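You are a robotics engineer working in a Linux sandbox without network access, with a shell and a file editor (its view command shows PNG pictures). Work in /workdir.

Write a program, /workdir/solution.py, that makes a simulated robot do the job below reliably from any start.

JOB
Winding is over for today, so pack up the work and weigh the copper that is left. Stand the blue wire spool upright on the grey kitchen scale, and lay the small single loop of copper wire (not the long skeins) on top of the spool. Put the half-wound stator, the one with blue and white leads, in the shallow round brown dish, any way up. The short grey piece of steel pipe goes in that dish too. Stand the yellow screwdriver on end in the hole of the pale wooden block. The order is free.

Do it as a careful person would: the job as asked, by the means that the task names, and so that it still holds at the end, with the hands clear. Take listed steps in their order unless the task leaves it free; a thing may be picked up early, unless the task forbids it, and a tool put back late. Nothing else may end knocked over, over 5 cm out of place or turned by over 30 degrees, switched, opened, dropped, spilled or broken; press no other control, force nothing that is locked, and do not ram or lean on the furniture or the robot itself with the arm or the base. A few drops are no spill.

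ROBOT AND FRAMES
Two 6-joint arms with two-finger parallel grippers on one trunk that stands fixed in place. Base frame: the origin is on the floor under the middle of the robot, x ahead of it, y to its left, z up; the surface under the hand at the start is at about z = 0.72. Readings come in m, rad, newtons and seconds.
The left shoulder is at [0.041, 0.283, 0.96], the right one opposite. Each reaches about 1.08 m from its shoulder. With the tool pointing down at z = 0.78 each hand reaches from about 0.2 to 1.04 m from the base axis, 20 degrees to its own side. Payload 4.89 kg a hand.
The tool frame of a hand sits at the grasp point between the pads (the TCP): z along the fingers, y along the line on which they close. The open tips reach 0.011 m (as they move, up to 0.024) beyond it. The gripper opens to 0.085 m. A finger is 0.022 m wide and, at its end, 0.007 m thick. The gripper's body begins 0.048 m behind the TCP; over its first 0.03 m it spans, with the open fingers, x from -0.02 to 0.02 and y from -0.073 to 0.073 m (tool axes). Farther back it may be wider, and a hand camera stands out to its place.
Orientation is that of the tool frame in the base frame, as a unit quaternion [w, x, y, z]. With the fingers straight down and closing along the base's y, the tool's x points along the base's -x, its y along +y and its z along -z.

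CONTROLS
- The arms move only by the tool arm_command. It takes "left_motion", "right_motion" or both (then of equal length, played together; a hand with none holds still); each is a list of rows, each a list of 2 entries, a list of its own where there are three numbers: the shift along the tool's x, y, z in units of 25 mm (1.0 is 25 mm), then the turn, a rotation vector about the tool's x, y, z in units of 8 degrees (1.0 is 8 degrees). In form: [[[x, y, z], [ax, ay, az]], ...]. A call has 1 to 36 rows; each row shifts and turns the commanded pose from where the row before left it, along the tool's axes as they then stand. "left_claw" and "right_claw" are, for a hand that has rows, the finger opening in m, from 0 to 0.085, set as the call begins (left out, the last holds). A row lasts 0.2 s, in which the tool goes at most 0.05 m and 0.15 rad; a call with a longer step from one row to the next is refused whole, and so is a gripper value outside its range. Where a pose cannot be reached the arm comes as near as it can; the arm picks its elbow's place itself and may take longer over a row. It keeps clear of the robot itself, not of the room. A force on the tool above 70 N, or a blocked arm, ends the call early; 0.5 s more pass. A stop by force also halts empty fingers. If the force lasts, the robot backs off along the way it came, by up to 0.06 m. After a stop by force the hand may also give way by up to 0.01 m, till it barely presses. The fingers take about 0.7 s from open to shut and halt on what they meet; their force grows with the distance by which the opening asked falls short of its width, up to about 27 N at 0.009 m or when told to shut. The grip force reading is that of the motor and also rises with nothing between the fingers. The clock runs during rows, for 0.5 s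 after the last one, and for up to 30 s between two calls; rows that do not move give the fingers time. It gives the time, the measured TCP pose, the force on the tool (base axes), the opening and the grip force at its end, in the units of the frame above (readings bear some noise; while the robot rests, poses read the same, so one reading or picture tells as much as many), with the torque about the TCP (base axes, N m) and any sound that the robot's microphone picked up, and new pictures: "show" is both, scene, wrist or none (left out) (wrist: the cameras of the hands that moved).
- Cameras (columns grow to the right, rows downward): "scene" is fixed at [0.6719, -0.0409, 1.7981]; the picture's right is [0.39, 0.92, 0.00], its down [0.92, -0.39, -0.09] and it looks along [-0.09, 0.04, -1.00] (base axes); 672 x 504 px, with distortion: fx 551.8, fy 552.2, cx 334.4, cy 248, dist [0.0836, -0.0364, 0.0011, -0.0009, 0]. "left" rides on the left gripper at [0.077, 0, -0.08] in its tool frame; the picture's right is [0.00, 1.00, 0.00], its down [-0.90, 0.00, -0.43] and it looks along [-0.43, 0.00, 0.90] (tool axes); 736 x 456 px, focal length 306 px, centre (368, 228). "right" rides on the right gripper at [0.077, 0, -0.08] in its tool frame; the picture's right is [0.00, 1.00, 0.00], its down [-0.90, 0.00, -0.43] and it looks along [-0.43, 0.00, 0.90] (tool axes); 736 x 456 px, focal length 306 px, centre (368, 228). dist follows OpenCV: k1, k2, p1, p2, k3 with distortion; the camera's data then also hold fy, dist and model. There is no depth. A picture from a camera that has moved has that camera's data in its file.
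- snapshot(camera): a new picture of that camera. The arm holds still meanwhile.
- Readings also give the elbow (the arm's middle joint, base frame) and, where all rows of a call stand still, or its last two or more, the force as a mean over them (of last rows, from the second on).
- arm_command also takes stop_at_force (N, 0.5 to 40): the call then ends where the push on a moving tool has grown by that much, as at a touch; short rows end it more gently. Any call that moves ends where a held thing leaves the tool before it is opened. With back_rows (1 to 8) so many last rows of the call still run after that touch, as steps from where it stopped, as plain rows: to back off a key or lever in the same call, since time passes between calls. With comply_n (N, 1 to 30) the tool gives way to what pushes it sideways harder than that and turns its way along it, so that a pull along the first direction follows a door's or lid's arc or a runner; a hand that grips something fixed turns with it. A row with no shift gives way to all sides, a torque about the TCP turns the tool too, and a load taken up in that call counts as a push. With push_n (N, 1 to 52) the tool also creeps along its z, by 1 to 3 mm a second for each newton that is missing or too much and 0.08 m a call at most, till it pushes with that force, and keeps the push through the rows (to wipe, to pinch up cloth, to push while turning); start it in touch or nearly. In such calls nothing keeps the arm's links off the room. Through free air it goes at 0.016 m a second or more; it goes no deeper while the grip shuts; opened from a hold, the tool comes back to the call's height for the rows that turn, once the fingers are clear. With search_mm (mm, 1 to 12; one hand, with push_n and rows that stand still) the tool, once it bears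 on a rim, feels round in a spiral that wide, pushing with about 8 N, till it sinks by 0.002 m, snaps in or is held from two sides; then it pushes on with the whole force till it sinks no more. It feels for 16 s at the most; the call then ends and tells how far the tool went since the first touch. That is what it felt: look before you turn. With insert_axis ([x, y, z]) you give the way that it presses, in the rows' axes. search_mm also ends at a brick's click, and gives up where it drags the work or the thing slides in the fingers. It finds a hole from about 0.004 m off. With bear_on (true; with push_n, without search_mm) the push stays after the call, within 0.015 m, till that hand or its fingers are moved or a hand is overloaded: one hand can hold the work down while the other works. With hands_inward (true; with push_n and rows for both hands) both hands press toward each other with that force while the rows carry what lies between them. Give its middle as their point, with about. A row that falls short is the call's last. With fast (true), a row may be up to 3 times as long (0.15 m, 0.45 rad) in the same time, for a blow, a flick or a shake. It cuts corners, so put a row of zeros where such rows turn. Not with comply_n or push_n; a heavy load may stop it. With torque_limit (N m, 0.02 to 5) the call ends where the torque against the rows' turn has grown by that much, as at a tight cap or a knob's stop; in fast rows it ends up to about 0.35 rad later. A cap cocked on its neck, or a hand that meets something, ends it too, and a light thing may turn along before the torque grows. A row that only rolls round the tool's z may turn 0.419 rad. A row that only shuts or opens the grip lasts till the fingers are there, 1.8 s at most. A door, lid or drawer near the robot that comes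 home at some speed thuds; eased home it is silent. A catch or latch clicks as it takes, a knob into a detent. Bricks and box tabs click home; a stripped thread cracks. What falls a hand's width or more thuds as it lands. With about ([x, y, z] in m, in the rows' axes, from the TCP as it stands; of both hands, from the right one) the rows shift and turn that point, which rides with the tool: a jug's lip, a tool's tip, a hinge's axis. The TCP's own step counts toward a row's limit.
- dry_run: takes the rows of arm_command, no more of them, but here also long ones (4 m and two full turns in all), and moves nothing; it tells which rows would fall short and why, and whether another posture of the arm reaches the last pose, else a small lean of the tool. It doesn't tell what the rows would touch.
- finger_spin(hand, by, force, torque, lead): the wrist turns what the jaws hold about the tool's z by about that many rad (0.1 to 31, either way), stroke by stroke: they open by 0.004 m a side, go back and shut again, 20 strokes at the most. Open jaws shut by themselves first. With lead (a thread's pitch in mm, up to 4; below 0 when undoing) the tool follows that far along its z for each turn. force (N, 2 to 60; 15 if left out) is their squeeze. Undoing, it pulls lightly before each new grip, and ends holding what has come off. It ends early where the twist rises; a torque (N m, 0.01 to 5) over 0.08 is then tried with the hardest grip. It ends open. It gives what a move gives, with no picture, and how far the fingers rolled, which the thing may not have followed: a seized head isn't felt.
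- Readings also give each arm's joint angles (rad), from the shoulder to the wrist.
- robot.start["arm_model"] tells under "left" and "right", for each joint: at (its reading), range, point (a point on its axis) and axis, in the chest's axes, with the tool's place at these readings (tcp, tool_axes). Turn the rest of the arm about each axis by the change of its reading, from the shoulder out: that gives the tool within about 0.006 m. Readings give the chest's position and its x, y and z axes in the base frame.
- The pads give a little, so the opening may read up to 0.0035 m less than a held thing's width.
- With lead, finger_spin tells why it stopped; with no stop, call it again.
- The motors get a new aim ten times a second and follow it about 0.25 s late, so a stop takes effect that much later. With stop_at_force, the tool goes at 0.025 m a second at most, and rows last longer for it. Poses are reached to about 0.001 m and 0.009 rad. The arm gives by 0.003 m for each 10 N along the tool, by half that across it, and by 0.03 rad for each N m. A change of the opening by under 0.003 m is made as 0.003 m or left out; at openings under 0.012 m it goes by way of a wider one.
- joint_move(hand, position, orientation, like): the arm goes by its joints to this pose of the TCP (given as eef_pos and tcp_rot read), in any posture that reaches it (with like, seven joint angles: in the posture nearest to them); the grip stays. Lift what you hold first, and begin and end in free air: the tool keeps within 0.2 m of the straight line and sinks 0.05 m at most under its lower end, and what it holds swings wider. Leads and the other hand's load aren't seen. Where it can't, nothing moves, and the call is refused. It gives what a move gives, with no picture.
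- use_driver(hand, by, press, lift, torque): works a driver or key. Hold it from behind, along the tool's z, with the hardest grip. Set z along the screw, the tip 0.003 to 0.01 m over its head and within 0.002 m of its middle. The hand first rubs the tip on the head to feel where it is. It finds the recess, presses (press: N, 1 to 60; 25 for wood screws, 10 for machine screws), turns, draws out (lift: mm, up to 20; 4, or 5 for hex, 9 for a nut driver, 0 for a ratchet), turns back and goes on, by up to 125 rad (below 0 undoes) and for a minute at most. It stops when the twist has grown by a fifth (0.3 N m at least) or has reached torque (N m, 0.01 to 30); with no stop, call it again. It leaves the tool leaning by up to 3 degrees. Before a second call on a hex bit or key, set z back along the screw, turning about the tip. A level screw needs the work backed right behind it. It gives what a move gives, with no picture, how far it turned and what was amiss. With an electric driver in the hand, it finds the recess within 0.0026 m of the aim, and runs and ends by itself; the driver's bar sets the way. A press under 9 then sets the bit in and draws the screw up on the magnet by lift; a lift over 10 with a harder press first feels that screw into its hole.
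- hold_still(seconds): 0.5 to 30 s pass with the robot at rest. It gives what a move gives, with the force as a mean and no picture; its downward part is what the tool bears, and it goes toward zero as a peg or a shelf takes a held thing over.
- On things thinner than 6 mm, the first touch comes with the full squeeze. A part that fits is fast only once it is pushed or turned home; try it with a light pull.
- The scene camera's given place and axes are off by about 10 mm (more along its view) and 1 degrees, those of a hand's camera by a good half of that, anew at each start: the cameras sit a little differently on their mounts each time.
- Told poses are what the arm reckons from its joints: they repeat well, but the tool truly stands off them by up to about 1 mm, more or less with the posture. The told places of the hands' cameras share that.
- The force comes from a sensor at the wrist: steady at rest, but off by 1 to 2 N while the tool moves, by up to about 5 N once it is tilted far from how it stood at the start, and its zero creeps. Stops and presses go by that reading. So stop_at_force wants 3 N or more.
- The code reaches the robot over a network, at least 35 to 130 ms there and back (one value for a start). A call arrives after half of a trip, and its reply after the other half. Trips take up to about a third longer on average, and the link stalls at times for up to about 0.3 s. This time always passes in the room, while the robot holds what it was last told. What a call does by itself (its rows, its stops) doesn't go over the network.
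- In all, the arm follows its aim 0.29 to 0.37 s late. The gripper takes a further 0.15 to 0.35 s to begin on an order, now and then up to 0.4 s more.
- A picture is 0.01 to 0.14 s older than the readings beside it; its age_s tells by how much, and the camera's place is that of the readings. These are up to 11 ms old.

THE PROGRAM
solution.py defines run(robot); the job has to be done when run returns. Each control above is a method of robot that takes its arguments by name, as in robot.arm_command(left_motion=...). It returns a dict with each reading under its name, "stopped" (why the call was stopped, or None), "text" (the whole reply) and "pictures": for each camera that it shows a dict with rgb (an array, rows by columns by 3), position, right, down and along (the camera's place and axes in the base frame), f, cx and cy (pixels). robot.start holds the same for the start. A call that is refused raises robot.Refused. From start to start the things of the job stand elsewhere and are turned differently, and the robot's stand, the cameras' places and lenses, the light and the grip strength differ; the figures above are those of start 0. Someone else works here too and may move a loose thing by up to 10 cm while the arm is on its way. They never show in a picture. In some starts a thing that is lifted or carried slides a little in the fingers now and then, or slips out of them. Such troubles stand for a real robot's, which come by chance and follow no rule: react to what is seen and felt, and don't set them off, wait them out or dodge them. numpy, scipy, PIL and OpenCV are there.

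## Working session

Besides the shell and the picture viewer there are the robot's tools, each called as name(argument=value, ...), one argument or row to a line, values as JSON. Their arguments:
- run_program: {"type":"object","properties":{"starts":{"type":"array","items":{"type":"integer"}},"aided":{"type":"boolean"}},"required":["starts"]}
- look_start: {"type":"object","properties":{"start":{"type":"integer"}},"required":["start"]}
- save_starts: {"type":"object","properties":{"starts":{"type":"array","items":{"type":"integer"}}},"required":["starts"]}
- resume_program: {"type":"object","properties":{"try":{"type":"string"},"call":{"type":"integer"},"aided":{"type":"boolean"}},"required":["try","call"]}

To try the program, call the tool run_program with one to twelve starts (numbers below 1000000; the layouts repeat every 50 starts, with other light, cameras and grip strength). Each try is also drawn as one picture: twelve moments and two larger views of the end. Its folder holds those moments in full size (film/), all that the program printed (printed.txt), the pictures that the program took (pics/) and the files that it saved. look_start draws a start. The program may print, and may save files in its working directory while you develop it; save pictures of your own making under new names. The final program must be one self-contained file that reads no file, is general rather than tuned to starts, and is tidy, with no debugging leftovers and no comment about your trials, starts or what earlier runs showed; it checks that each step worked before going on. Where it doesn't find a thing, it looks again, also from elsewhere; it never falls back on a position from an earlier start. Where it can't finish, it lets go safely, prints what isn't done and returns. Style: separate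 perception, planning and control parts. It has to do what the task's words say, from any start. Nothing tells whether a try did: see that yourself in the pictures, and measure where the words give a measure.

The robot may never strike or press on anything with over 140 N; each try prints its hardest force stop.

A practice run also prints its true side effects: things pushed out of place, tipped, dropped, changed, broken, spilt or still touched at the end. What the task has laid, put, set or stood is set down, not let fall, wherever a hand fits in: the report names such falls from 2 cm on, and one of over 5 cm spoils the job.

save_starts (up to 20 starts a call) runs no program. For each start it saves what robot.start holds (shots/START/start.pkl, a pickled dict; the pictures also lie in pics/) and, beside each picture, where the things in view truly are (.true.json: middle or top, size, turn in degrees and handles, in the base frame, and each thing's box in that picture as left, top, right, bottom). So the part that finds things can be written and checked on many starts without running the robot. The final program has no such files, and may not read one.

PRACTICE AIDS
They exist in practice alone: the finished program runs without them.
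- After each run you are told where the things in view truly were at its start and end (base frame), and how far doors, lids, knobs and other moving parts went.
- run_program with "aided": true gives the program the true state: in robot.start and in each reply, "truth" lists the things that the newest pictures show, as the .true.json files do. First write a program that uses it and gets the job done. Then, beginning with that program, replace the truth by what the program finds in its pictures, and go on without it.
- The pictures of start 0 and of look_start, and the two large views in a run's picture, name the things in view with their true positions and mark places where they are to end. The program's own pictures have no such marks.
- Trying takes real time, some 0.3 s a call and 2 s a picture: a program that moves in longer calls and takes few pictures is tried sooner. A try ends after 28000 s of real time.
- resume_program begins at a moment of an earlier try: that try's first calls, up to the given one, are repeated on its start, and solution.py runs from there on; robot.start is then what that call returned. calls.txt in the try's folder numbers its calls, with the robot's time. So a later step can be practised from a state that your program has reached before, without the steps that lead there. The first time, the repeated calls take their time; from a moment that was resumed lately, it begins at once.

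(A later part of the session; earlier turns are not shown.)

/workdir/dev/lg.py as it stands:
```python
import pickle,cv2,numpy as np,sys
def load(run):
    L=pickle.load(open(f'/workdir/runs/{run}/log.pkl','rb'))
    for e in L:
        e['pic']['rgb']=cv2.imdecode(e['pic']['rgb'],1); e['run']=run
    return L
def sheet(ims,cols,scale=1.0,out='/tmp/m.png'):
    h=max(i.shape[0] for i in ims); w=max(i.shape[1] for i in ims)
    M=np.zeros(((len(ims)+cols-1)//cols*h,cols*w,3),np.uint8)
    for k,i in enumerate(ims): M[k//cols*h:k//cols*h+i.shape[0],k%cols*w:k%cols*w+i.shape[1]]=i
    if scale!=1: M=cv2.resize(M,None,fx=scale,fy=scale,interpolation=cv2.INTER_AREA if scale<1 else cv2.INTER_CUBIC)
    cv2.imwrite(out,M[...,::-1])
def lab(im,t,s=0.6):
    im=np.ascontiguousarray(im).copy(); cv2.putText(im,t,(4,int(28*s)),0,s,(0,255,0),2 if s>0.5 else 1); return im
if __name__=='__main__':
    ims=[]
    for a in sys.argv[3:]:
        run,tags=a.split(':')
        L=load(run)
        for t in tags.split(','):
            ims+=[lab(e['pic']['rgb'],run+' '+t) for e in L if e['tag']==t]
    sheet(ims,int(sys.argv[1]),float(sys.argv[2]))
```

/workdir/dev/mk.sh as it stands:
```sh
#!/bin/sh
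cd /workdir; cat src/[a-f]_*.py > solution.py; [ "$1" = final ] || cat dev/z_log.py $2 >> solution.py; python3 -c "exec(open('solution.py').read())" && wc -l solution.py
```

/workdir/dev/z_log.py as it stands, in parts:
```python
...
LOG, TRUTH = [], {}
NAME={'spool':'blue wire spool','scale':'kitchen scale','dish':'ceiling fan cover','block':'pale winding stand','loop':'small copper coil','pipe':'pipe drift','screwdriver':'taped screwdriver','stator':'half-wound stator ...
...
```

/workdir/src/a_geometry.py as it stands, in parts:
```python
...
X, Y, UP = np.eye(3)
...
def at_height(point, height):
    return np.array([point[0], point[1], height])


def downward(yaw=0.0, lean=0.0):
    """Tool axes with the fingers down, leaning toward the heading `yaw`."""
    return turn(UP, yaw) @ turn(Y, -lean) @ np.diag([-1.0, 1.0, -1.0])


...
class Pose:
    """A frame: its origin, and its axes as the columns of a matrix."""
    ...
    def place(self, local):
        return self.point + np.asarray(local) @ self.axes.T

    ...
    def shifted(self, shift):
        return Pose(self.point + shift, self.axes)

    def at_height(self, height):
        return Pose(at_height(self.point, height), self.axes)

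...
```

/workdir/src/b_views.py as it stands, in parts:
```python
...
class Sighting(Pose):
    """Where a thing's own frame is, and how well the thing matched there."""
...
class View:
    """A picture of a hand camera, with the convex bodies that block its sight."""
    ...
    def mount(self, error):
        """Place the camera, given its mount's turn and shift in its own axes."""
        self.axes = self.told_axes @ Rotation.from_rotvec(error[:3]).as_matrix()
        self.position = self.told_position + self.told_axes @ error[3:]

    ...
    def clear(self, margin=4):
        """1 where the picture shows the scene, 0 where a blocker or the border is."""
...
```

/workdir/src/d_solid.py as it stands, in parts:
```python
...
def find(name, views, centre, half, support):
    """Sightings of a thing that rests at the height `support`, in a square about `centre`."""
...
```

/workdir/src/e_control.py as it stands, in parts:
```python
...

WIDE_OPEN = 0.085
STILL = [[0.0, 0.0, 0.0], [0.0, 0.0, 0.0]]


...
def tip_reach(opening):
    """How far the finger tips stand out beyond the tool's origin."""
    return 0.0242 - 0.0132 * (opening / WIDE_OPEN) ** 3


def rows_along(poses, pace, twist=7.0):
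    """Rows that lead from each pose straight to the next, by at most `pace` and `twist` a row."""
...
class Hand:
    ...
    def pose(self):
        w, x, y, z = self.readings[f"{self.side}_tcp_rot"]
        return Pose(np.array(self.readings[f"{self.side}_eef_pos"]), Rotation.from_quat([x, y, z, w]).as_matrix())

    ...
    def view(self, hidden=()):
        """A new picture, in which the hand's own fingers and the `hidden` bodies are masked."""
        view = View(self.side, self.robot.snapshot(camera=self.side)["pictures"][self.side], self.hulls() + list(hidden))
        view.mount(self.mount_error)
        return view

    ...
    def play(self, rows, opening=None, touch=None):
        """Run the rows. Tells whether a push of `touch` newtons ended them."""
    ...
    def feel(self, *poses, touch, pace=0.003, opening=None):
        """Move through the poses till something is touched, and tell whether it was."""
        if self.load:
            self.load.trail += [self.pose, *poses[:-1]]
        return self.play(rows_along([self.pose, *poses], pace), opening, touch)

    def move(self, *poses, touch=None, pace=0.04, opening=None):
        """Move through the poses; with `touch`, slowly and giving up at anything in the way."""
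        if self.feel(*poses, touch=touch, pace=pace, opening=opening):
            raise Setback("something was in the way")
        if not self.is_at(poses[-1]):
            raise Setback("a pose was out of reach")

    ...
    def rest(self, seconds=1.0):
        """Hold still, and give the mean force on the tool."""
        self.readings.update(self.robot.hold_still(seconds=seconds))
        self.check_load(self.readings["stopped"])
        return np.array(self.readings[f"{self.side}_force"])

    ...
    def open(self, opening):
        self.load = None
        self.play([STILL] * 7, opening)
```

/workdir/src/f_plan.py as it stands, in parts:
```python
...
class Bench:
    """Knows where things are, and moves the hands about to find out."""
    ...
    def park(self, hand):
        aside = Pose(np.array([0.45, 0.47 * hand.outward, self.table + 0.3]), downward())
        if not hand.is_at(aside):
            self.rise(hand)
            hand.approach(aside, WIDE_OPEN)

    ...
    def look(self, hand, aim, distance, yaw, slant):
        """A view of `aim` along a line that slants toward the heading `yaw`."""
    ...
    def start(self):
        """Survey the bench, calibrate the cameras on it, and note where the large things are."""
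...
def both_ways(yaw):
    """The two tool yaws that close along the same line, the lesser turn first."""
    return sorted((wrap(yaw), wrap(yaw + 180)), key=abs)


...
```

run_program(
  starts=[0,4],
  aided=true,
)

```text
start 0: the program ran to its end; ended at 184 s after 112 calls; force stops 0; side effects: none; picture: runs/022_start0/film.png
truly, at the start (base frame, m): pipe drift middle [0.842, -0.119, 0.729], turned -9.0 degrees; ceiling fan cover middle [0.297, -0.033, 0.74], turned 2.0 degrees; blue wire spool middle [0.891, 0.254, 0.766], turned -86.0 degrees; kitchen scale pan top [0.43, 0.218, 0.738], turned 0.0 degrees; small copper coil middle [0.714, 0.066, 0.723]; half-wound stator middle [0.82, 0.032, 0.778], turned -91.0 degrees; taped screwdriver middle [0.706, -0.068, 0.729], turned 21.0 degrees; pale winding stand bore top [0.45, -0.23, 0.744], turned -90.0 degrees; pale winding stand middle [0.45, -0.23, 0.742], turned -90.0 degrees; kitchen scale tare button middle [0.485, 0.114, 0.739], slid to -0.0 (shut 0.0, open 0.002); pliers handle middle [0.756, -0.121, 0.73], turned to -0.0 degrees (shut 0.0, open 32.0); pliers middle [0.775, -0.136, 0.73], turned 38.0 degrees; kitchen scale middle [0.43, 0.2, 0.729], turned 0.0 degrees; thin copper skein middle [0.835, -0.224, 0.728]; thick copper skein middle [0.834, -0.206, 0.724]; thick copper skein middle [0.852, -0.231, 0.725]
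truly, at the end (base frame, m): pipe drift middle [0.842, -0.119, 0.729], turned -9.0 degrees; ceiling fan cover middle [0.297, -0.033, 0.74], turned 2.0 degrees; blue wire spool middle [0.891, 0.254, 0.766], turned -86.0 degrees; kitchen scale pan top [0.43, 0.218, 0.738], turned 0.0 degrees; small copper coil middle [0.711, 0.06, 0.725]; half-wound stator middle [0.82, 0.032, 0.778], turned -91.0 degrees; taped screwdriver middle [0.706, -0.068, 0.729], turned 21.0 degrees; pale winding stand bore top [0.45, -0.23, 0.744], turned -90.0 degrees; pale winding stand middle [0.45, -0.23, 0.742], turned -90.0 degrees; kitchen scale middle [0.43, 0.2, 0.729], turned 0.0 degrees; long screwdriver middle [0.77, -0.675, 0.73], turned -90.0 degrees
truly, parts that move: kitchen scale tare button slides from 0 (shut) to 2 (open) mm: -0 at the start, -0 to -0 on the way, -0 at the end; pliers handle turns from 0 (shut) to 32 (open) degrees: -0 at the start, -0 to -0 on the way, 0 at the end; stator bearing turns from 0 (shut) to 360 (open) degrees: 0 at the start, 0 to 0 on the way, -0 at the end
gap 0.0005 hit True z0 0.7458 z 0.7470 Fz [0.5 1.3 0.7 0.7] w 3.8
   lifted w 3.8 Fz 0.0 rel [  8.  -1. -43.] corner z [-43. -47. -42. -34.]
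   after [0.714, 0.07, 0.725]
gap 0.0 hit True z0 0.7459 z 0.7462 Fz [0.8 1.9 1.4 1.2] w 2.1
   lifted w 2.1 Fz 0.5 rel [  8.   5. -45.] corner z [-51. -75. -69. -40.]
   after [0.713, 0.063, 0.726]
gap 0.0012 hit True z0 0.7463 z 0.7473 Fz [0.6 2.6 1.3 1.1] w 2.1
   lifted w 2.1 Fz -0.4 rel [  9.  -2. -38.] corner z [-25. -25. -25. -33.]
   after [0.713, 0.061, 0.725]
gap -0.0007 hit True z0 0.7458 z 0.7457 Fz [0.8 1.1 1.1 2.8] w 2.4
   lifted w 2.4 Fz -0.2 rel [  6.   5. -44.] corner z [-41. -47. -76. -70.]
   after [0.711, 0.06, 0.725]

start 4: the program ran to its end; ended at 184 s after 112 calls; force stops 0; side effects: none; picture: runs/022_start4/film.png
truly, at the start (base frame, m): pipe drift middle [0.842, -0.069, 0.729], turned -9.0 degrees; ceiling fan cover middle [0.4, 0.03, 0.74], turned -90.0 degrees; blue wire spool middle [0.723, 0.298, 0.766], turned -42.0 degrees; kitchen scale pan top [0.43, 0.268, 0.738], turned 0.0 degrees; small copper coil middle [0.714, 0.116, 0.723]; half-wound stator middle [0.82, 0.082, 0.778], turned -91.0 degrees; taped screwdriver middle [0.706, -0.018, 0.729], turned 21.0 degrees; pale winding stand bore top [0.45, -0.18, 0.744], turned -90.0 degrees; pale winding stand middle [0.45, -0.18, 0.742], turned -90.0 degrees; pliers handle middle [0.756, -0.071, 0.73], turned to -0.0 degrees (shut 0.0, open 32.0); pliers middle [0.775, -0.086, 0.73], turned 38.0 degrees; kitchen scale middle [0.43, 0.25, 0.729], turned 0.0 degrees; kitchen scale tare button middle [0.485, 0.164, 0.739], slid to -0.0 (shut 0.0, open 0.002); flowered oilcloth middle [0.761, 0.043, 0.72], its own corners [[0.549, 0.336, 0.72], [0.566, -0.257, 0.72], [0.978, -0.263, 0.72], [0.985, 0.344, 0.72]], 100% lying open; thin copper skein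 middle [0.835, -0.174, 0.728]; thick copper skein middle [0.834, -0.156, 0.724]
truly, at the end (base frame, m): pipe drift middle [0.842, -0.069, 0.729], turned -9.0 degrees; ceiling fan cover middle [0.4, 0.03, 0.74], turned -90.0 degrees; blue wire spool middle [0.723, 0.298, 0.766], turned -42.0 degrees; kitchen scale pan top [0.43, 0.268, 0.738], turned 0.0 degrees; small copper coil middle [0.715, 0.116, 0.725]; half-wound stator middle [0.82, 0.082, 0.778], turned -91.0 degrees; taped screwdriver middle [0.706, -0.018, 0.729], turned 21.0 degrees; pale winding stand bore top [0.45, -0.18, 0.744], turned -90.0 degrees; kitchen scale middle [0.43, 0.25, 0.729], turned 0.0 degrees; pale winding stand middle [0.45, -0.18, 0.742], turned -90.0 degrees; kitchen scale tare button middle [0.485, 0.164, 0.739], slid to -0.0 (shut 0.0, open 0.002); paint brush middle [0.515, -0.77, 0.728], turned -84.0 degrees; long screwdriver middle [0.77, -0.625, 0.73], turned -90.0 degrees; fully wound stator middle [0.65, -0.77, 0.808], turned -90.0 degrees
truly, parts that move: pliers handle turns from 0 (shut) to 32 (open) degrees: -0 at the start, -0 to -0 on the way, -0 at the end; kitchen scale tare button slides from 0 (shut) to 2 (open) mm: -0 at the start, -0 to -0 on the way, -0 at the end; stator bearing turns from 0 (shut) to 360 (open) degrees: 0 at the start, 0 to 0 on the way, -0 at the end
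gap 0.0005 hit True z0 0.7455 z 0.7466 Fz [0.  1.  0.3 0.1] w 4.0
   lifted w 4.4 Fz -0.5 rel [  8.  -2. -42.] corner z [-35. -43. -45. -51.]
   after [0.715, 0.12, 0.725]
gap 0.0 hit True z0 0.7470 z 0.7475 Fz [0.4 1.7 0.8 1. ] w 2.4
   lifted w 2.0 Fz -0.1 rel [ -5.  -2. -43.] corner z [-34. -37. -41. -57.]
   after [0.717, 0.12, 0.725]
gap 0.0012 hit True z0 0.7454 z 0.7475 Fz [ 0.1  0.7  0.  -0.1] w 2.0
   lifted w 2.0 Fz 0.0 rel [  6.  -4. -41.] corner z [-33. -32. -32. -61.]
   after [0.715, 0.121, 0.725]
gap -0.0007 hit True z0 0.7468 z 0.7469 Fz [0.1 0.9 1.2 3. ] w 1.6
   lifted w 1.6 Fz -0.4 rel [  8.  -2. -75.] corner z [ -98. -121. -116.  -92.]
   after [0.715, 0.116, 0.725]
```

```bash
cd /workdir; cat > dev/vw.py <<'EOF'
import pickle,cv2,numpy as np,sys
sys.path.insert(0,'/workdir/dev')
from lg import sheet,lab
def views(run):
    L=pickle.load(open(f'/workdir/runs/{run}/log.pkl','rb'))
    for e in L['views']: e['pic']['rgb']=cv2.imdecode(e['pic']['rgb'],1)
    return L
if __name__=='__main__':
    ims=[]
    for a in sys.argv[3:]:
        run,idx=a.split(':'); V=views(run)['views']
        for t in idx.split(','):
            sel=[int(t)] if t.lstrip('-').isdigit() else [i for i,e in enumerate(V) if e['tag']==t]
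            ims+=[lab(V[i]['pic']['rgb'],'%s %d %s t%.0f'%(run,i,V[i]['tag'],V[i]['clock'])) for i in sel]
    sheet(ims,int(sys.argv[1]),float(sys.argv[2]))
EOF
python3 dev/vw.py 3 0.7 022_start0:4,5,6,10,11,12,16,17,18,22,23,24
```

```text
(no output)
```

View /tmp/m.png

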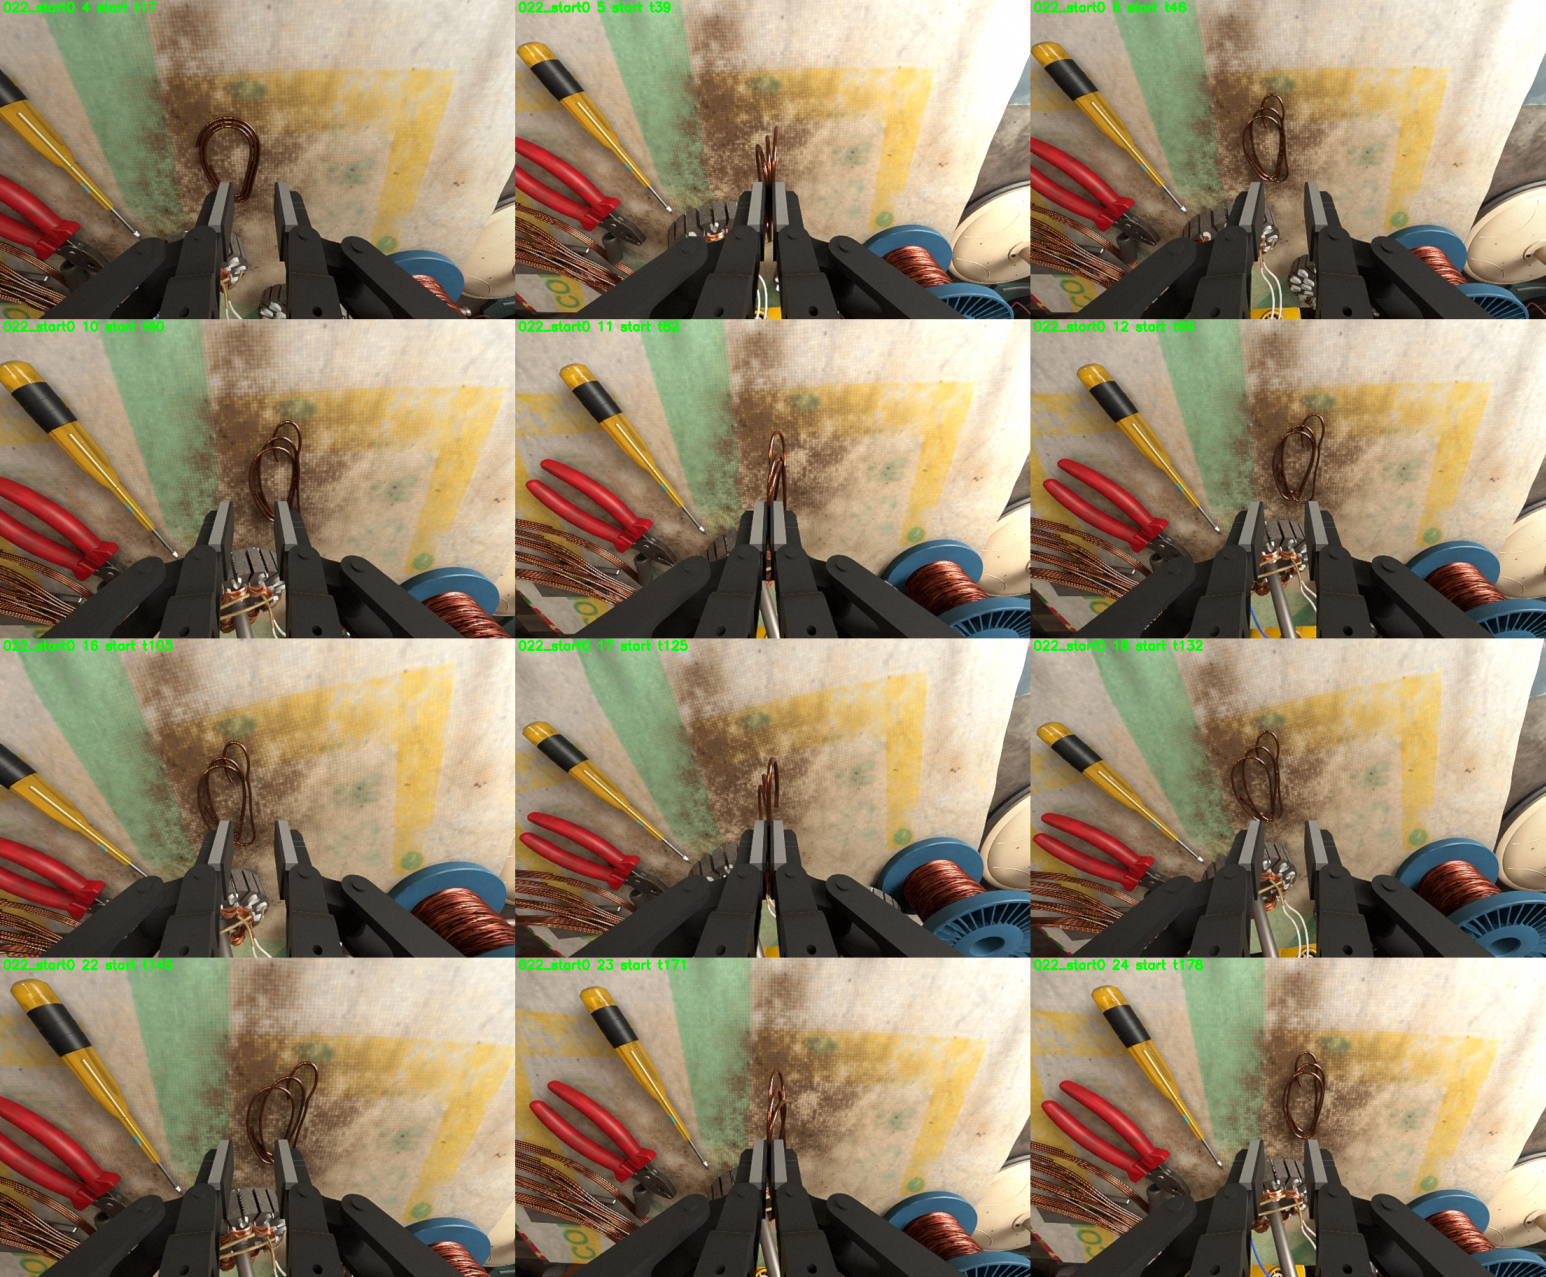

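```bash
cd /workdir; python3 - <<'EOF'
import re
s=open('src/e_control.py').read()
s=s.replace("    return 0.0242 - 0.0132 * (opening / WIDE_OPEN) ** 3\n","    return np.sqrt(FINGER_LINK ** 2 - (opening / 2 - 0.0062) ** 2) - 0.033\n")
s=s.replace("WIDE_OPEN = 0.085\n","WIDE_OPEN = 0.085\nFINGER_LINK = 0.057\n")
open('src/e_control.py','w').write(s)
EOF
cat > dev/x_loop.py <<'EOF'

def _run(robot):
    b = Bench(robot); b.table = 0.7215
    L, R = b.hands
    def truth(h):
        v = h.view(); t = TRUTH[NAME['loop']]; return t
    k = int(robot.start['left_eef_pos'][0] * 1e4) % 3
    b.look(L, np.array([0.72, 0.06, 0.72]), 0.3, 0, 5)
    for final in np.roll([0.034, 0.026, 0.0], k):
        t = TRUTH[NAME['loop']]; c = np.array(t['centre'])
        views = [b.look(L, c, 0.25, y, s) for y, s in ((-55, 22), (0, 8), (55, 22))]
        s = find('loop', views, c, 0.05, b.table)[0]
        print('final', final, 'score %.2f' % s.score, end=' ')
        s = Sighting(s.point + np.r_[(c - s.point)[:2], 0], s.axes, s.score)
        yaw = both_ways(s.yaw)[0]; opening = 0.064
        g = Pose(s.place([-0.002, 0, tip_reach(opening)]), downward(yaw))
        L.move(g.shifted(0.06 * UP), opening=opening)
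        L.move(g.shifted(0.003 * UP), touch=3, pace=0.004)
        f0 = L.rest()
        hit = L.feel(g.shifted(-0.012 * UP), touch=3, pace=0.001)
        f1 = L.rest(); floor = L.pose.point[2] - tip_reach(L.width) + (f1 - f0)[2] * 0.0003
        print('floor %.4f' % floor, end=' ')
        for w in list(np.arange(0.058, max(final, 0.025), -0.006)) + [final]:
            L.play(rows_along([L.pose, L.pose.at_height(floor + tip_reach(w))], 0.01) + [STILL] * 4, w)
            print('%.0f:%.0f/%.1f' % (L.width * 1e3, L.readings['left_finger_force'], L.readings['left_force'][2] - f0[2]), end=' ')
        p = L.pose; L.view()
        L.move(p.shifted(0.02 * UP), pace=0.003); f4 = L.rest()
        L.move(p.shifted(0.1 * UP - 0.1 * X)); L.move(p.shifted(0.1 * UP)); L.rest(15); t = truth(L)
        print('\n   lifted w %.1f f%.1f' % (L.width * 1e3, L.readings['left_finger_force']), 'Fz %.1f' % f4[2], 'rel', np.round((np.array(t['centre']) - L.pose.point) * 1e3), 'corner z', np.round((np.array(t['corners'])[:, 2] - L.pose.point[2]) * 1e3), end=' ')
        L.move(p.shifted(0.01 * UP)); L.feel(p.shifted(-0.005 * UP), touch=3); L.open(opening); L.move(p.shifted(0.08 * UP)); t = truth(L)
        print('   after', t['centre'])
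    b.park(L)
EOF
dev/mk.sh dev dev/x_loop.py
```

```text
1405 solution.py
```

run_program(
  starts=[0,4,1,5],
  aided=true,
)

```text
start 0: the program ran to its end; ended at 208 s after 95 calls; force stops 0; side effects: none; picture: runs/023_start0/film.png
truly, at the start (base frame, m): pipe drift middle [0.842, -0.119, 0.729], turned -9.0 degrees; ceiling fan cover middle [0.297, -0.033, 0.74], turned 2.0 degrees; blue wire spool middle [0.891, 0.254, 0.766], turned -86.0 degrees; kitchen scale pan top [0.43, 0.218, 0.738], turned 0.0 degrees; small copper coil middle [0.714, 0.066, 0.723]; half-wound stator middle [0.82, 0.032, 0.778], turned -91.0 degrees; taped screwdriver middle [0.706, -0.068, 0.729], turned 21.0 degrees; pale winding stand bore top [0.45, -0.23, 0.744], turned -90.0 degrees; pale winding stand middle [0.45, -0.23, 0.742], turned -90.0 degrees; kitchen scale tare button middle [0.485, 0.114, 0.739], slid to -0.0 (shut 0.0, open 0.002); pliers handle middle [0.756, -0.121, 0.73], turned to -0.0 degrees (shut 0.0, open 32.0); pliers middle [0.775, -0.136, 0.73], turned 38.0 degrees; kitchen scale middle [0.43, 0.2, 0.729], turned 0.0 degrees; thin copper skein middle [0.835, -0.224, 0.728]; thick copper skein middle [0.834, -0.206, 0.724]; thick copper skein middle [0.852, -0.231, 0.725]
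truly, at the end (base frame, m): pipe drift middle [0.842, -0.119, 0.729], turned -9.0 degrees; ceiling fan cover middle [0.297, -0.033, 0.74], turned 2.0 degrees; blue wire spool middle [0.891, 0.254, 0.766], turned -86.0 degrees; kitchen scale pan top [0.43, 0.218, 0.738], turned 0.0 degrees; small copper coil middle [0.711, 0.063, 0.724]; half-wound stator middle [0.82, 0.032, 0.778], turned -91.0 degrees; taped screwdriver middle [0.706, -0.068, 0.729], turned 21.0 degrees; pale winding stand bore top [0.45, -0.23, 0.744], turned -90.0 degrees; pale winding stand middle [0.45, -0.23, 0.742], turned -90.0 degrees; kitchen scale middle [0.43, 0.2, 0.729], turned 0.0 degrees; long screwdriver middle [0.77, -0.675, 0.73], turned -90.0 degrees
truly, parts that move: kitchen scale tare button slides from 0 (shut) to 2 (open) mm: -0 at the start, -0 to -0 on the way, -0 at the end; pliers handle turns from 0 (shut) to 32 (open) degrees: -0 at the start, -0 to -0 on the way, 0 at the end; stator bearing turns from 0 (shut) to 360 (open) degrees: 0 at the start, 0 to 0 on the way, -0 at the end
final 0.026 score 0.56 floor 0.7222 58:0/0.7 52:0/0.0 46:1/0.4 40:1/0.8 34:1/0.5 28:2/0.4 26:3/2.8 
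   lifted w 26.2 f1.7 Fz 0.1 rel [  0.  -1. -24.] corner z [-23. -23. -25. -27.]    after [0.713, 0.066, 0.723]
final 0.0 score 0.47 floor 0.7222 58:0/0.6 52:0/0.1 46:0/-0.6 40:1/-0.3 34:1/0.5 28:2/0.4 10:26/1.5 
   lifted w 4.6 f26.6 Fz 0.7 rel [  1.  -1. -20.] corner z [-29. -34. -11.  10.]    after [0.711, 0.063, 0.724]
final 0.034 score 0.32 floor 0.7220 58:0/-0.1 52:0/-0.3 46:0/-0.5 40:0/1.4 34:0/1.3 
   lifted w 33.6 f0.1 Fz -0.2 rel [   2.   -1. -121.] corner z [-122. -122. -121. -122.]    after [0.711, 0.063, 0.724]

start 4: the program ran to its end; ended at 205 s after 95 calls; force stops 0; side effects: none; picture: runs/023_start4/film.png
truly, at the start (base frame, m): pipe drift middle [0.842, -0.069, 0.729], turned -9.0 degrees; ceiling fan cover middle [0.4, 0.03, 0.74], turned -90.0 degrees; blue wire spool middle [0.723, 0.298, 0.766], turned -42.0 degrees; kitchen scale pan top [0.43, 0.268, 0.738], turned 0.0 degrees; small copper coil middle [0.714, 0.116, 0.723]; half-wound stator middle [0.82, 0.082, 0.778], turned -91.0 degrees; taped screwdriver middle [0.706, -0.018, 0.729], turned 21.0 degrees; pale winding stand bore top [0.45, -0.18, 0.744], turned -90.0 degrees; pale winding stand middle [0.45, -0.18, 0.742], turned -90.0 degrees; pliers handle middle [0.756, -0.071, 0.73], turned to -0.0 degrees (shut 0.0, open 32.0); pliers middle [0.775, -0.086, 0.73], turned 38.0 degrees; kitchen scale middle [0.43, 0.25, 0.729], turned 0.0 degrees; kitchen scale tare button middle [0.485, 0.164, 0.739], slid to -0.0 (shut 0.0, open 0.002); flowered oilcloth middle [0.761, 0.043, 0.72], its own corners [[0.549, 0.336, 0.72], [0.566, -0.257, 0.72], [0.978, -0.263, 0.72], [0.985, 0.344, 0.72]], 100% lying open; thin copper skein middle [0.835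, -0.174, 0.728]; thick copper skein middle [0.834, -0.156, 0.724]
truly, at the end (base frame, m): pipe drift middle [0.842, -0.069, 0.729], turned -9.0 degrees; ceiling fan cover middle [0.4, 0.03, 0.74], turned -90.0 degrees; blue wire spool middle [0.723, 0.298, 0.766], turned -42.0 degrees; kitchen scale pan top [0.43, 0.268, 0.738], turned 0.0 degrees; small copper coil middle [0.717, 0.108, 0.723]; half-wound stator middle [0.82, 0.082, 0.778], turned -91.0 degrees; taped screwdriver middle [0.706, -0.018, 0.729], turned 21.0 degrees; pale winding stand bore top [0.45, -0.18, 0.744], turned -90.0 degrees; kitchen scale middle [0.43, 0.25, 0.729], turned 0.0 degrees; pale winding stand middle [0.45, -0.18, 0.742], turned -90.0 degrees; kitchen scale tare button middle [0.485, 0.164, 0.739], slid to -0.0 (shut 0.0, open 0.002); paint brush middle [0.515, -0.77, 0.728], turned -84.0 degrees; fully wound stator middle [0.65, -0.77, 0.808], turned -90.0 degrees; long screwdriver middle [0.77, -0.625, 0.73], turned -90.0 degrees
truly, parts that move: pliers handle turns from 0 (shut) to 32 (open) degrees: -0 at the start, -0 to -0 on the way, -0 at the end; kitchen scale tare button slides from 0 (shut) to 2 (open) mm: -0 at the start, -0 to -0 on the way, -0 at the end; stator bearing turns from 0 (shut) to 360 (open) degrees: 0 at the start, 0 to 0 on the way, -0 at the end
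final 0.034 score 0.52 floor 0.7217 55:1/2.6 51:1/1.9 44:2/2.6 40:3/2.4 32:3/2.4 
   lifted w 32.0 f0.9 Fz -0.5 rel [  0.  -0. -22.] corner z [-23. -22. -23. -25.]    after [0.713, 0.116, 0.723]
final 0.026 score 0.52 floor 0.7220 58:1/0.3 50:0/0.4 45:1/0.9 40:1/0.4 31:2/1.7 27:2/0.9 27:2/1.1 
   lifted w 26.4 f1.2 Fz -0.4 rel [  4.  -2. -24.] corner z [-21. -21. -24. -35.]    after [0.718, 0.109, 0.723]
final 0.0 score 0.48 floor 0.7221 54:1/2.1 51:1/2.0 45:0/1.5 40:0/0.4 33:1/0.3 27:2/0.1 7:33/-0.2 
   lifted w 6.8 f32.4 Fz -0.9 rel [  2.  -1. -23.] corner z [-27. -30. -18.  -6.]    after [0.717, 0.108, 0.723]

start 1: the program ran to its end; ended at 209 s after 95 calls; force stops 0; side effects: none; picture: runs/023_start1/film.png
truly, at the start (base frame, m): pipe drift middle [0.892, -0.069, 0.729], turned -9.0 degrees; ceiling fan cover middle [0.345, 0.012, 0.74], turned -90.0 degrees; blue wire spool middle [0.941, 0.304, 0.766], turned -86.0 degrees; kitchen scale pan top [0.48, 0.268, 0.738], turned 0.0 degrees; small copper coil middle [0.764, 0.116, 0.723]; half-wound stator middle [0.87, 0.082, 0.778], turned -91.0 degrees; taped screwdriver middle [0.756, -0.018, 0.729], turned 21.0 degrees; pale winding stand bore top [0.5, -0.18, 0.744], turned -90.0 degrees; kitchen scale middle [0.48, 0.25, 0.729], turned 0.0 degrees; pale winding stand middle [0.5, -0.18, 0.742], turned -90.0 degrees; kitchen scale tare button middle [0.535, 0.164, 0.739], slid to -0.0 (shut 0.0, open 0.002); pliers handle middle [0.806, -0.071, 0.73], turned to -0.0 degrees (shut 0.0, open 32.0); pliers middle [0.825, -0.086, 0.73], turned 38.0 degrees; stator lead middle [0.887, 0.119, 0.808]; stator lead middle [0.877, 0.087, 0.825]; thin copper skein middle [0.885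, -0.174, 0.728]
truly, at the end (base frame, m): pipe drift middle [0.892, -0.069, 0.729], turned -9.0 degrees; ceiling fan cover middle [0.345, 0.012, 0.74], turned -90.0 degrees; blue wire spool middle [0.941, 0.304, 0.766], turned -86.0 degrees; kitchen scale pan top [0.48, 0.268, 0.738], turned 0.0 degrees; small copper coil middle [0.764, 0.106, 0.724]; half-wound stator middle [0.87, 0.082, 0.778], turned -91.0 degrees; taped screwdriver middle [0.756, -0.018, 0.729], turned 21.0 degrees; pale winding stand bore top [0.5, -0.18, 0.744], turned -90.0 degrees; kitchen scale middle [0.48, 0.25, 0.729], turned 0.0 degrees; pale winding stand middle [0.5, -0.18, 0.742], turned -90.0 degrees; kitchen scale tare button middle [0.535, 0.164, 0.739], slid to -0.0 (shut 0.0, open 0.002); paint brush middle [0.565, -0.77, 0.728], turned -84.0 degrees; tape drawer middle [0.46, -0.394, 0.586], slid to 0.0 (shut 0.0, open 0.32)
truly, parts that move: kitchen scale tare button slides from 0 (shut) to 2 (open) mm: -0 at the start, -0 to -0 on the way, -0 at the end; pliers handle turns from 0 (shut) to 32 (open) degrees: -0 at the start, -0 to -0 on the way, 0 at the end; tape drawer slides from 0 (shut) to 320 (open) mm: 0 at the start, 0 to 0 on the way, 0 at the end; stator bearing turns from 0 (shut) to 360 (open) degrees: 0 at the start, 0 to 0 on the way, -0 at the end
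final 0.034 score 0.52 floor 0.7214 55:1/2.3 51:1/1.6 45:0/0.9 37:2/-0.1 33:2/0.2 
   lifted w 32.4 f1.7 Fz -0.3 rel [  0.  -0. -22.] corner z [-23. -23. -23. -25.]    after [0.763, 0.117, 0.723]
final 0.026 score 0.50 floor 0.7214 55:1/1.7 51:1/1.4 44:1/-0.2 38:1/0.9 33:1/0.0 27:1/0.8 27:2/0.7 
   lifted w 26.8 f1.3 Fz -0.7 rel [  1.  -0. -22.] corner z [-23. -22. -24. -26.]    after [0.763, 0.118, 0.723]
final 0.0 score 0.45 floor 0.7214 57:0/0.5 49:1/0.7 44:1/1.5 38:1/1.4 32:2/0.7 27:1/0.1 6:15/2.3 
   lifted w 3.6 f24.9 Fz -0.4 rel [  3.  -5. -24.] corner z [-19. -19. -19. -32.]    after [0.764, 0.106, 0.724]

start 5: the program ran to its end; ended at 198 s after 95 calls; force stops 0; side effects: none; picture: runs/023_start5/film.png
truly, at the start (base frame, m): pipe drift middle [0.892, -0.169, 0.729], turned -9.0 degrees; ceiling fan cover middle [0.411, -0.092, 0.74], turned 91.0 degrees; blue wire spool middle [0.757, 0.167, 0.766], turned 165.0 degrees; kitchen scale pan top [0.48, 0.168, 0.738], turned 0.0 degrees; small copper coil middle [0.764, 0.016, 0.723]; half-wound stator middle [0.87, -0.018, 0.778], turned -91.0 degrees; taped screwdriver middle [0.756, -0.118, 0.729], turned 21.0 degrees; pale winding stand bore top [0.5, -0.28, 0.744], turned -90.0 degrees; pale winding stand middle [0.5, -0.28, 0.742], turned -90.0 degrees; pliers handle middle [0.806, -0.171, 0.73], turned to -0.0 degrees (shut 0.0, open 32.0); kitchen scale tare button middle [0.535, 0.064, 0.739], slid to -0.0 (shut 0.0, open 0.002); pliers middle [0.825, -0.186, 0.73], turned 38.0 degrees; kitchen scale middle [0.48, 0.15, 0.729], turned 0.0 degrees; stator lead middle [0.881, 0.014, 0.81]; stator lead middle [0.887, 0.019, 0.808]; stator lead middle [0.877,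 -0.013, 0.825]
truly, at the end (base frame, m): pipe drift middle [0.892, -0.169, 0.729], turned -9.0 degrees; ceiling fan cover middle [0.411, -0.092, 0.74], turned 91.0 degrees; blue wire spool middle [0.757, 0.167, 0.766], turned 165.0 degrees; kitchen scale pan top [0.48, 0.168, 0.738], turned 0.0 degrees; small copper coil middle [0.76, -0.004, 0.724]; half-wound stator middle [0.87, -0.018, 0.778], turned -91.0 degrees; taped screwdriver middle [0.756, -0.118, 0.729], turned 21.0 degrees; pale winding stand bore top [0.5, -0.28, 0.744], turned -90.0 degrees; pale winding stand middle [0.5, -0.28, 0.742], turned -90.0 degrees; kitchen scale middle [0.48, 0.15, 0.729], turned 0.0 degrees; tape drawer middle [0.46, -0.494, 0.586], slid to 0.0 (shut 0.0, open 0.32)
truly, parts that move: pliers handle turns from 0 (shut) to 32 (open) degrees: -0 at the start, -0 to -0 on the way, 0 at the end; kitchen scale tare button slides from 0 (shut) to 2 (open) mm: -0 at the start, -0 to -0 on the way, -0 at the end; stator bearing turns from 0 (shut) to 360 (open) degrees: 0 at the start, 0 to 0 on the way, -0 at the end; tape drawer slides from 0 (shut) to 320 (open) mm: 0 at the start, 0 to 0 on the way, 0 at the end
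final 0.034 score 0.52 floor 0.7224 58:0/0.0 53:0/-0.4 44:2/-0.1 40:0/0.7 31:2/-0.1 
   lifted w 31.2 f1.8 Fz -0.6 rel [  0.  -0. -24.] corner z [-24. -24. -24. -27.]    after [0.763, 0.017, 0.723]
final 0.026 score 0.49 floor 0.7224 55:1/1.3 51:1/1.0 45:1/1.4 39:2/1.3 33:1/-0.7 26:2/-0.5 26:2/-0.1 
   lifted w 25.6 f0.7 Fz -0.8 rel [  6.  -8. -39.] corner z [-52.   0. -30. -56.]    after [0.762, -0.002, 0.724]
final 0.0 score 0.40 floor 0.7223 55:0/2.6 51:1/1.9 45:1/2.2 38:1/1.3 33:1/1.0 28:2/0.7 7:17/2.0 
   lifted w 3.6 f23.2 Fz -0.6 rel [  1.  -0. -21.] corner z [-20.  -7.  11. -14.]    after [0.76, -0.004, 0.724]
```

```bash
cd /workdir; python3 - <<'EOF'
import sys; sys.path.insert(0,'dev')
from vw import *
ims=[]
for s in (0,4,1,5):
    V=views('023_start%d'%s)['views']
    for i in (4,5,6,11,12,17,18):
        ims.append(lab(V[i]['pic']['rgb'][120:400,248:488],'%d %d'%(s,i)))
sheet(ims,7,0.95)
EOF
```

```text
(no output)
```

View /tmp/m.png

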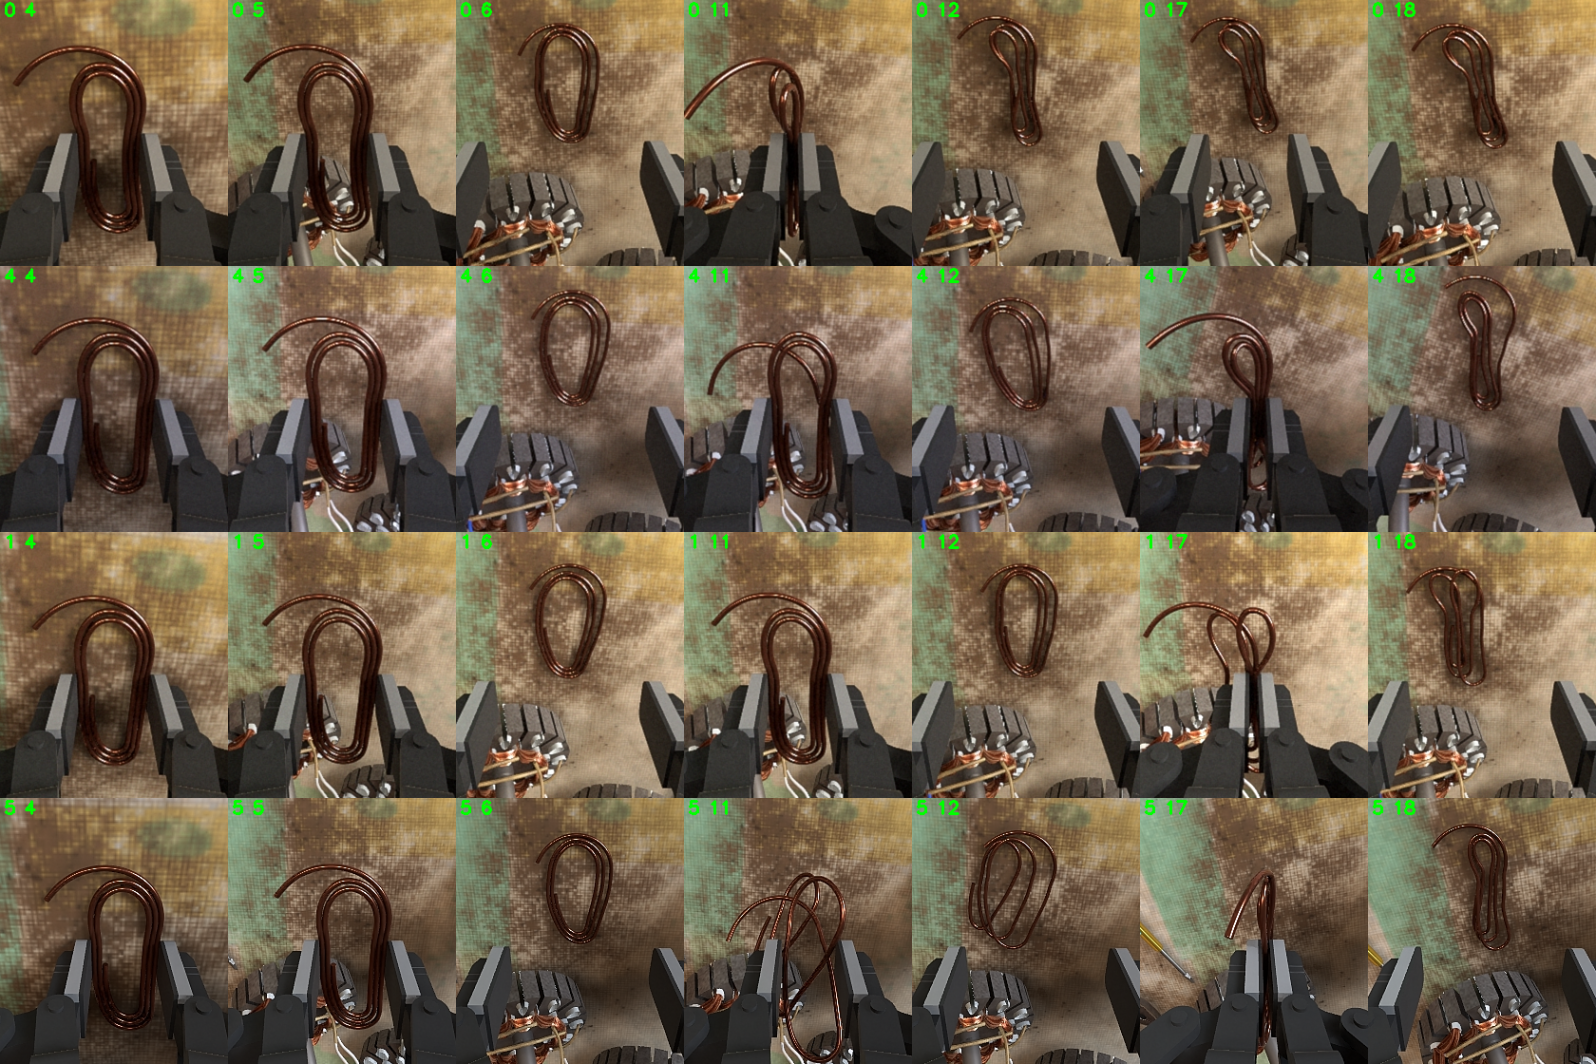

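```bash
cd /workdir
cat > dev/lib.py <<'EOF'
import sys,time; sys.path.insert(0,'/workdir/dev')
from vw import *
exec(''.join(open('/workdir/src/'+f).read() for f in ['a_geometry.py','b_views.py','c_flat.py','d_solid.py','e_control.py','f_plan.py']))
np.set_printoptions(precision=3,suppress=True,linewidth=200)
def get(run):
    L=views(run); out=[]
    for e in L['views']:
        v=View(e['side'],e['pic'],e['blockers'])
        if L['cal']: v.mount(L['cal'][0][0][e['side']])
        v.e=e; v.tag=e['tag']; out.append(v)
    return out,(L['cal'][0][1] if L['cal'] else .7215),L
def masked(v):
    im=v.rgb.copy(); k=v.clear(); im[...,1]=np.where(k<.5,np.minimum(255,im[...,1].astype(int)+60),im[...,1]); return im
EOF
python3 - <<'EOF'
import sys; sys.path.insert(0,'dev')
from lib import *
V,z,L=get('021_start0')
W=[v for v in V if v.tag=='watch']
sheet([W[0].rgb,masked(W[0])],2,1.0)
f=np.array([(r['left_finger_force'],r['right_finger_force'],r['left_width'],r['right_width']) for t,m,a,r in L['calls'] if 'left_width' in r])
print(np.percentile(f[(f[:,2]>0.08),0],[0,50,90,99,100]), np.percentile(f[(f[:,2]<0.0402)&(f[:,2]>0.039),0],[0,50,90,99,100]))
for s in (0,4,1,5):
    L=views('023_start%d'%s); f=np.array([(r['left_finger_force'],r['right_finger_force'],r['left_width']) for t,m,a,r in L['calls'] if 'left_width' in r])
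    print(s,np.percentile(f[:,1],[0,50,90,100]),np.percentile(f[f[:,2]>0.06,0],[0,50,90,100]), f[(f[:,2]>0.02)&(f[:,2]<0.035),0])
EOF
```

```text
[0.  0.1 0.1 0.2 0.2] [0.  0.1 0.2 0.2 0.2]
0 [0.  0.  0.1 0.2] [0.  0.1 0.2 0.5] [1.1 1.7 2.6 1.8 1.9 1.5 1.6 1.7 2.  1.9 1.4 1.8 0.3 0.1 0.1 0.2 0.1 0.1 0.  0.1]
4 [0.  0.1 0.1 0.1] [0.   0.1  0.15 0.2 ] [2.7 2.  1.2 1.1 1.8 0.9 1.3 1.8 2.3 1.9 1.9 1.8 1.9 1.9 1.4 1.2 1.8 1.2 1.1 1.7]
1 [0.  0.1 0.1 0.2] [0.  0.1 0.2 0.4] [2.4 1.4 2.2 1.7 1.2 1.7 1.5 1.5 1.4 1.3 1.5 1.  1.4 1.7 1.6 1.3 1.6 1.6 1.5 1.1]
5 [0.   0.05 0.1  0.2 ] [0.  0.1 0.2 0.5] [1.8 1.4 1.4 1.8 1.4 1.8 1.7 1.3 1.1 2.  2.3 0.4 0.2 0.2 0.5 0.7 0.1 0.1 1.4 1.9]
```

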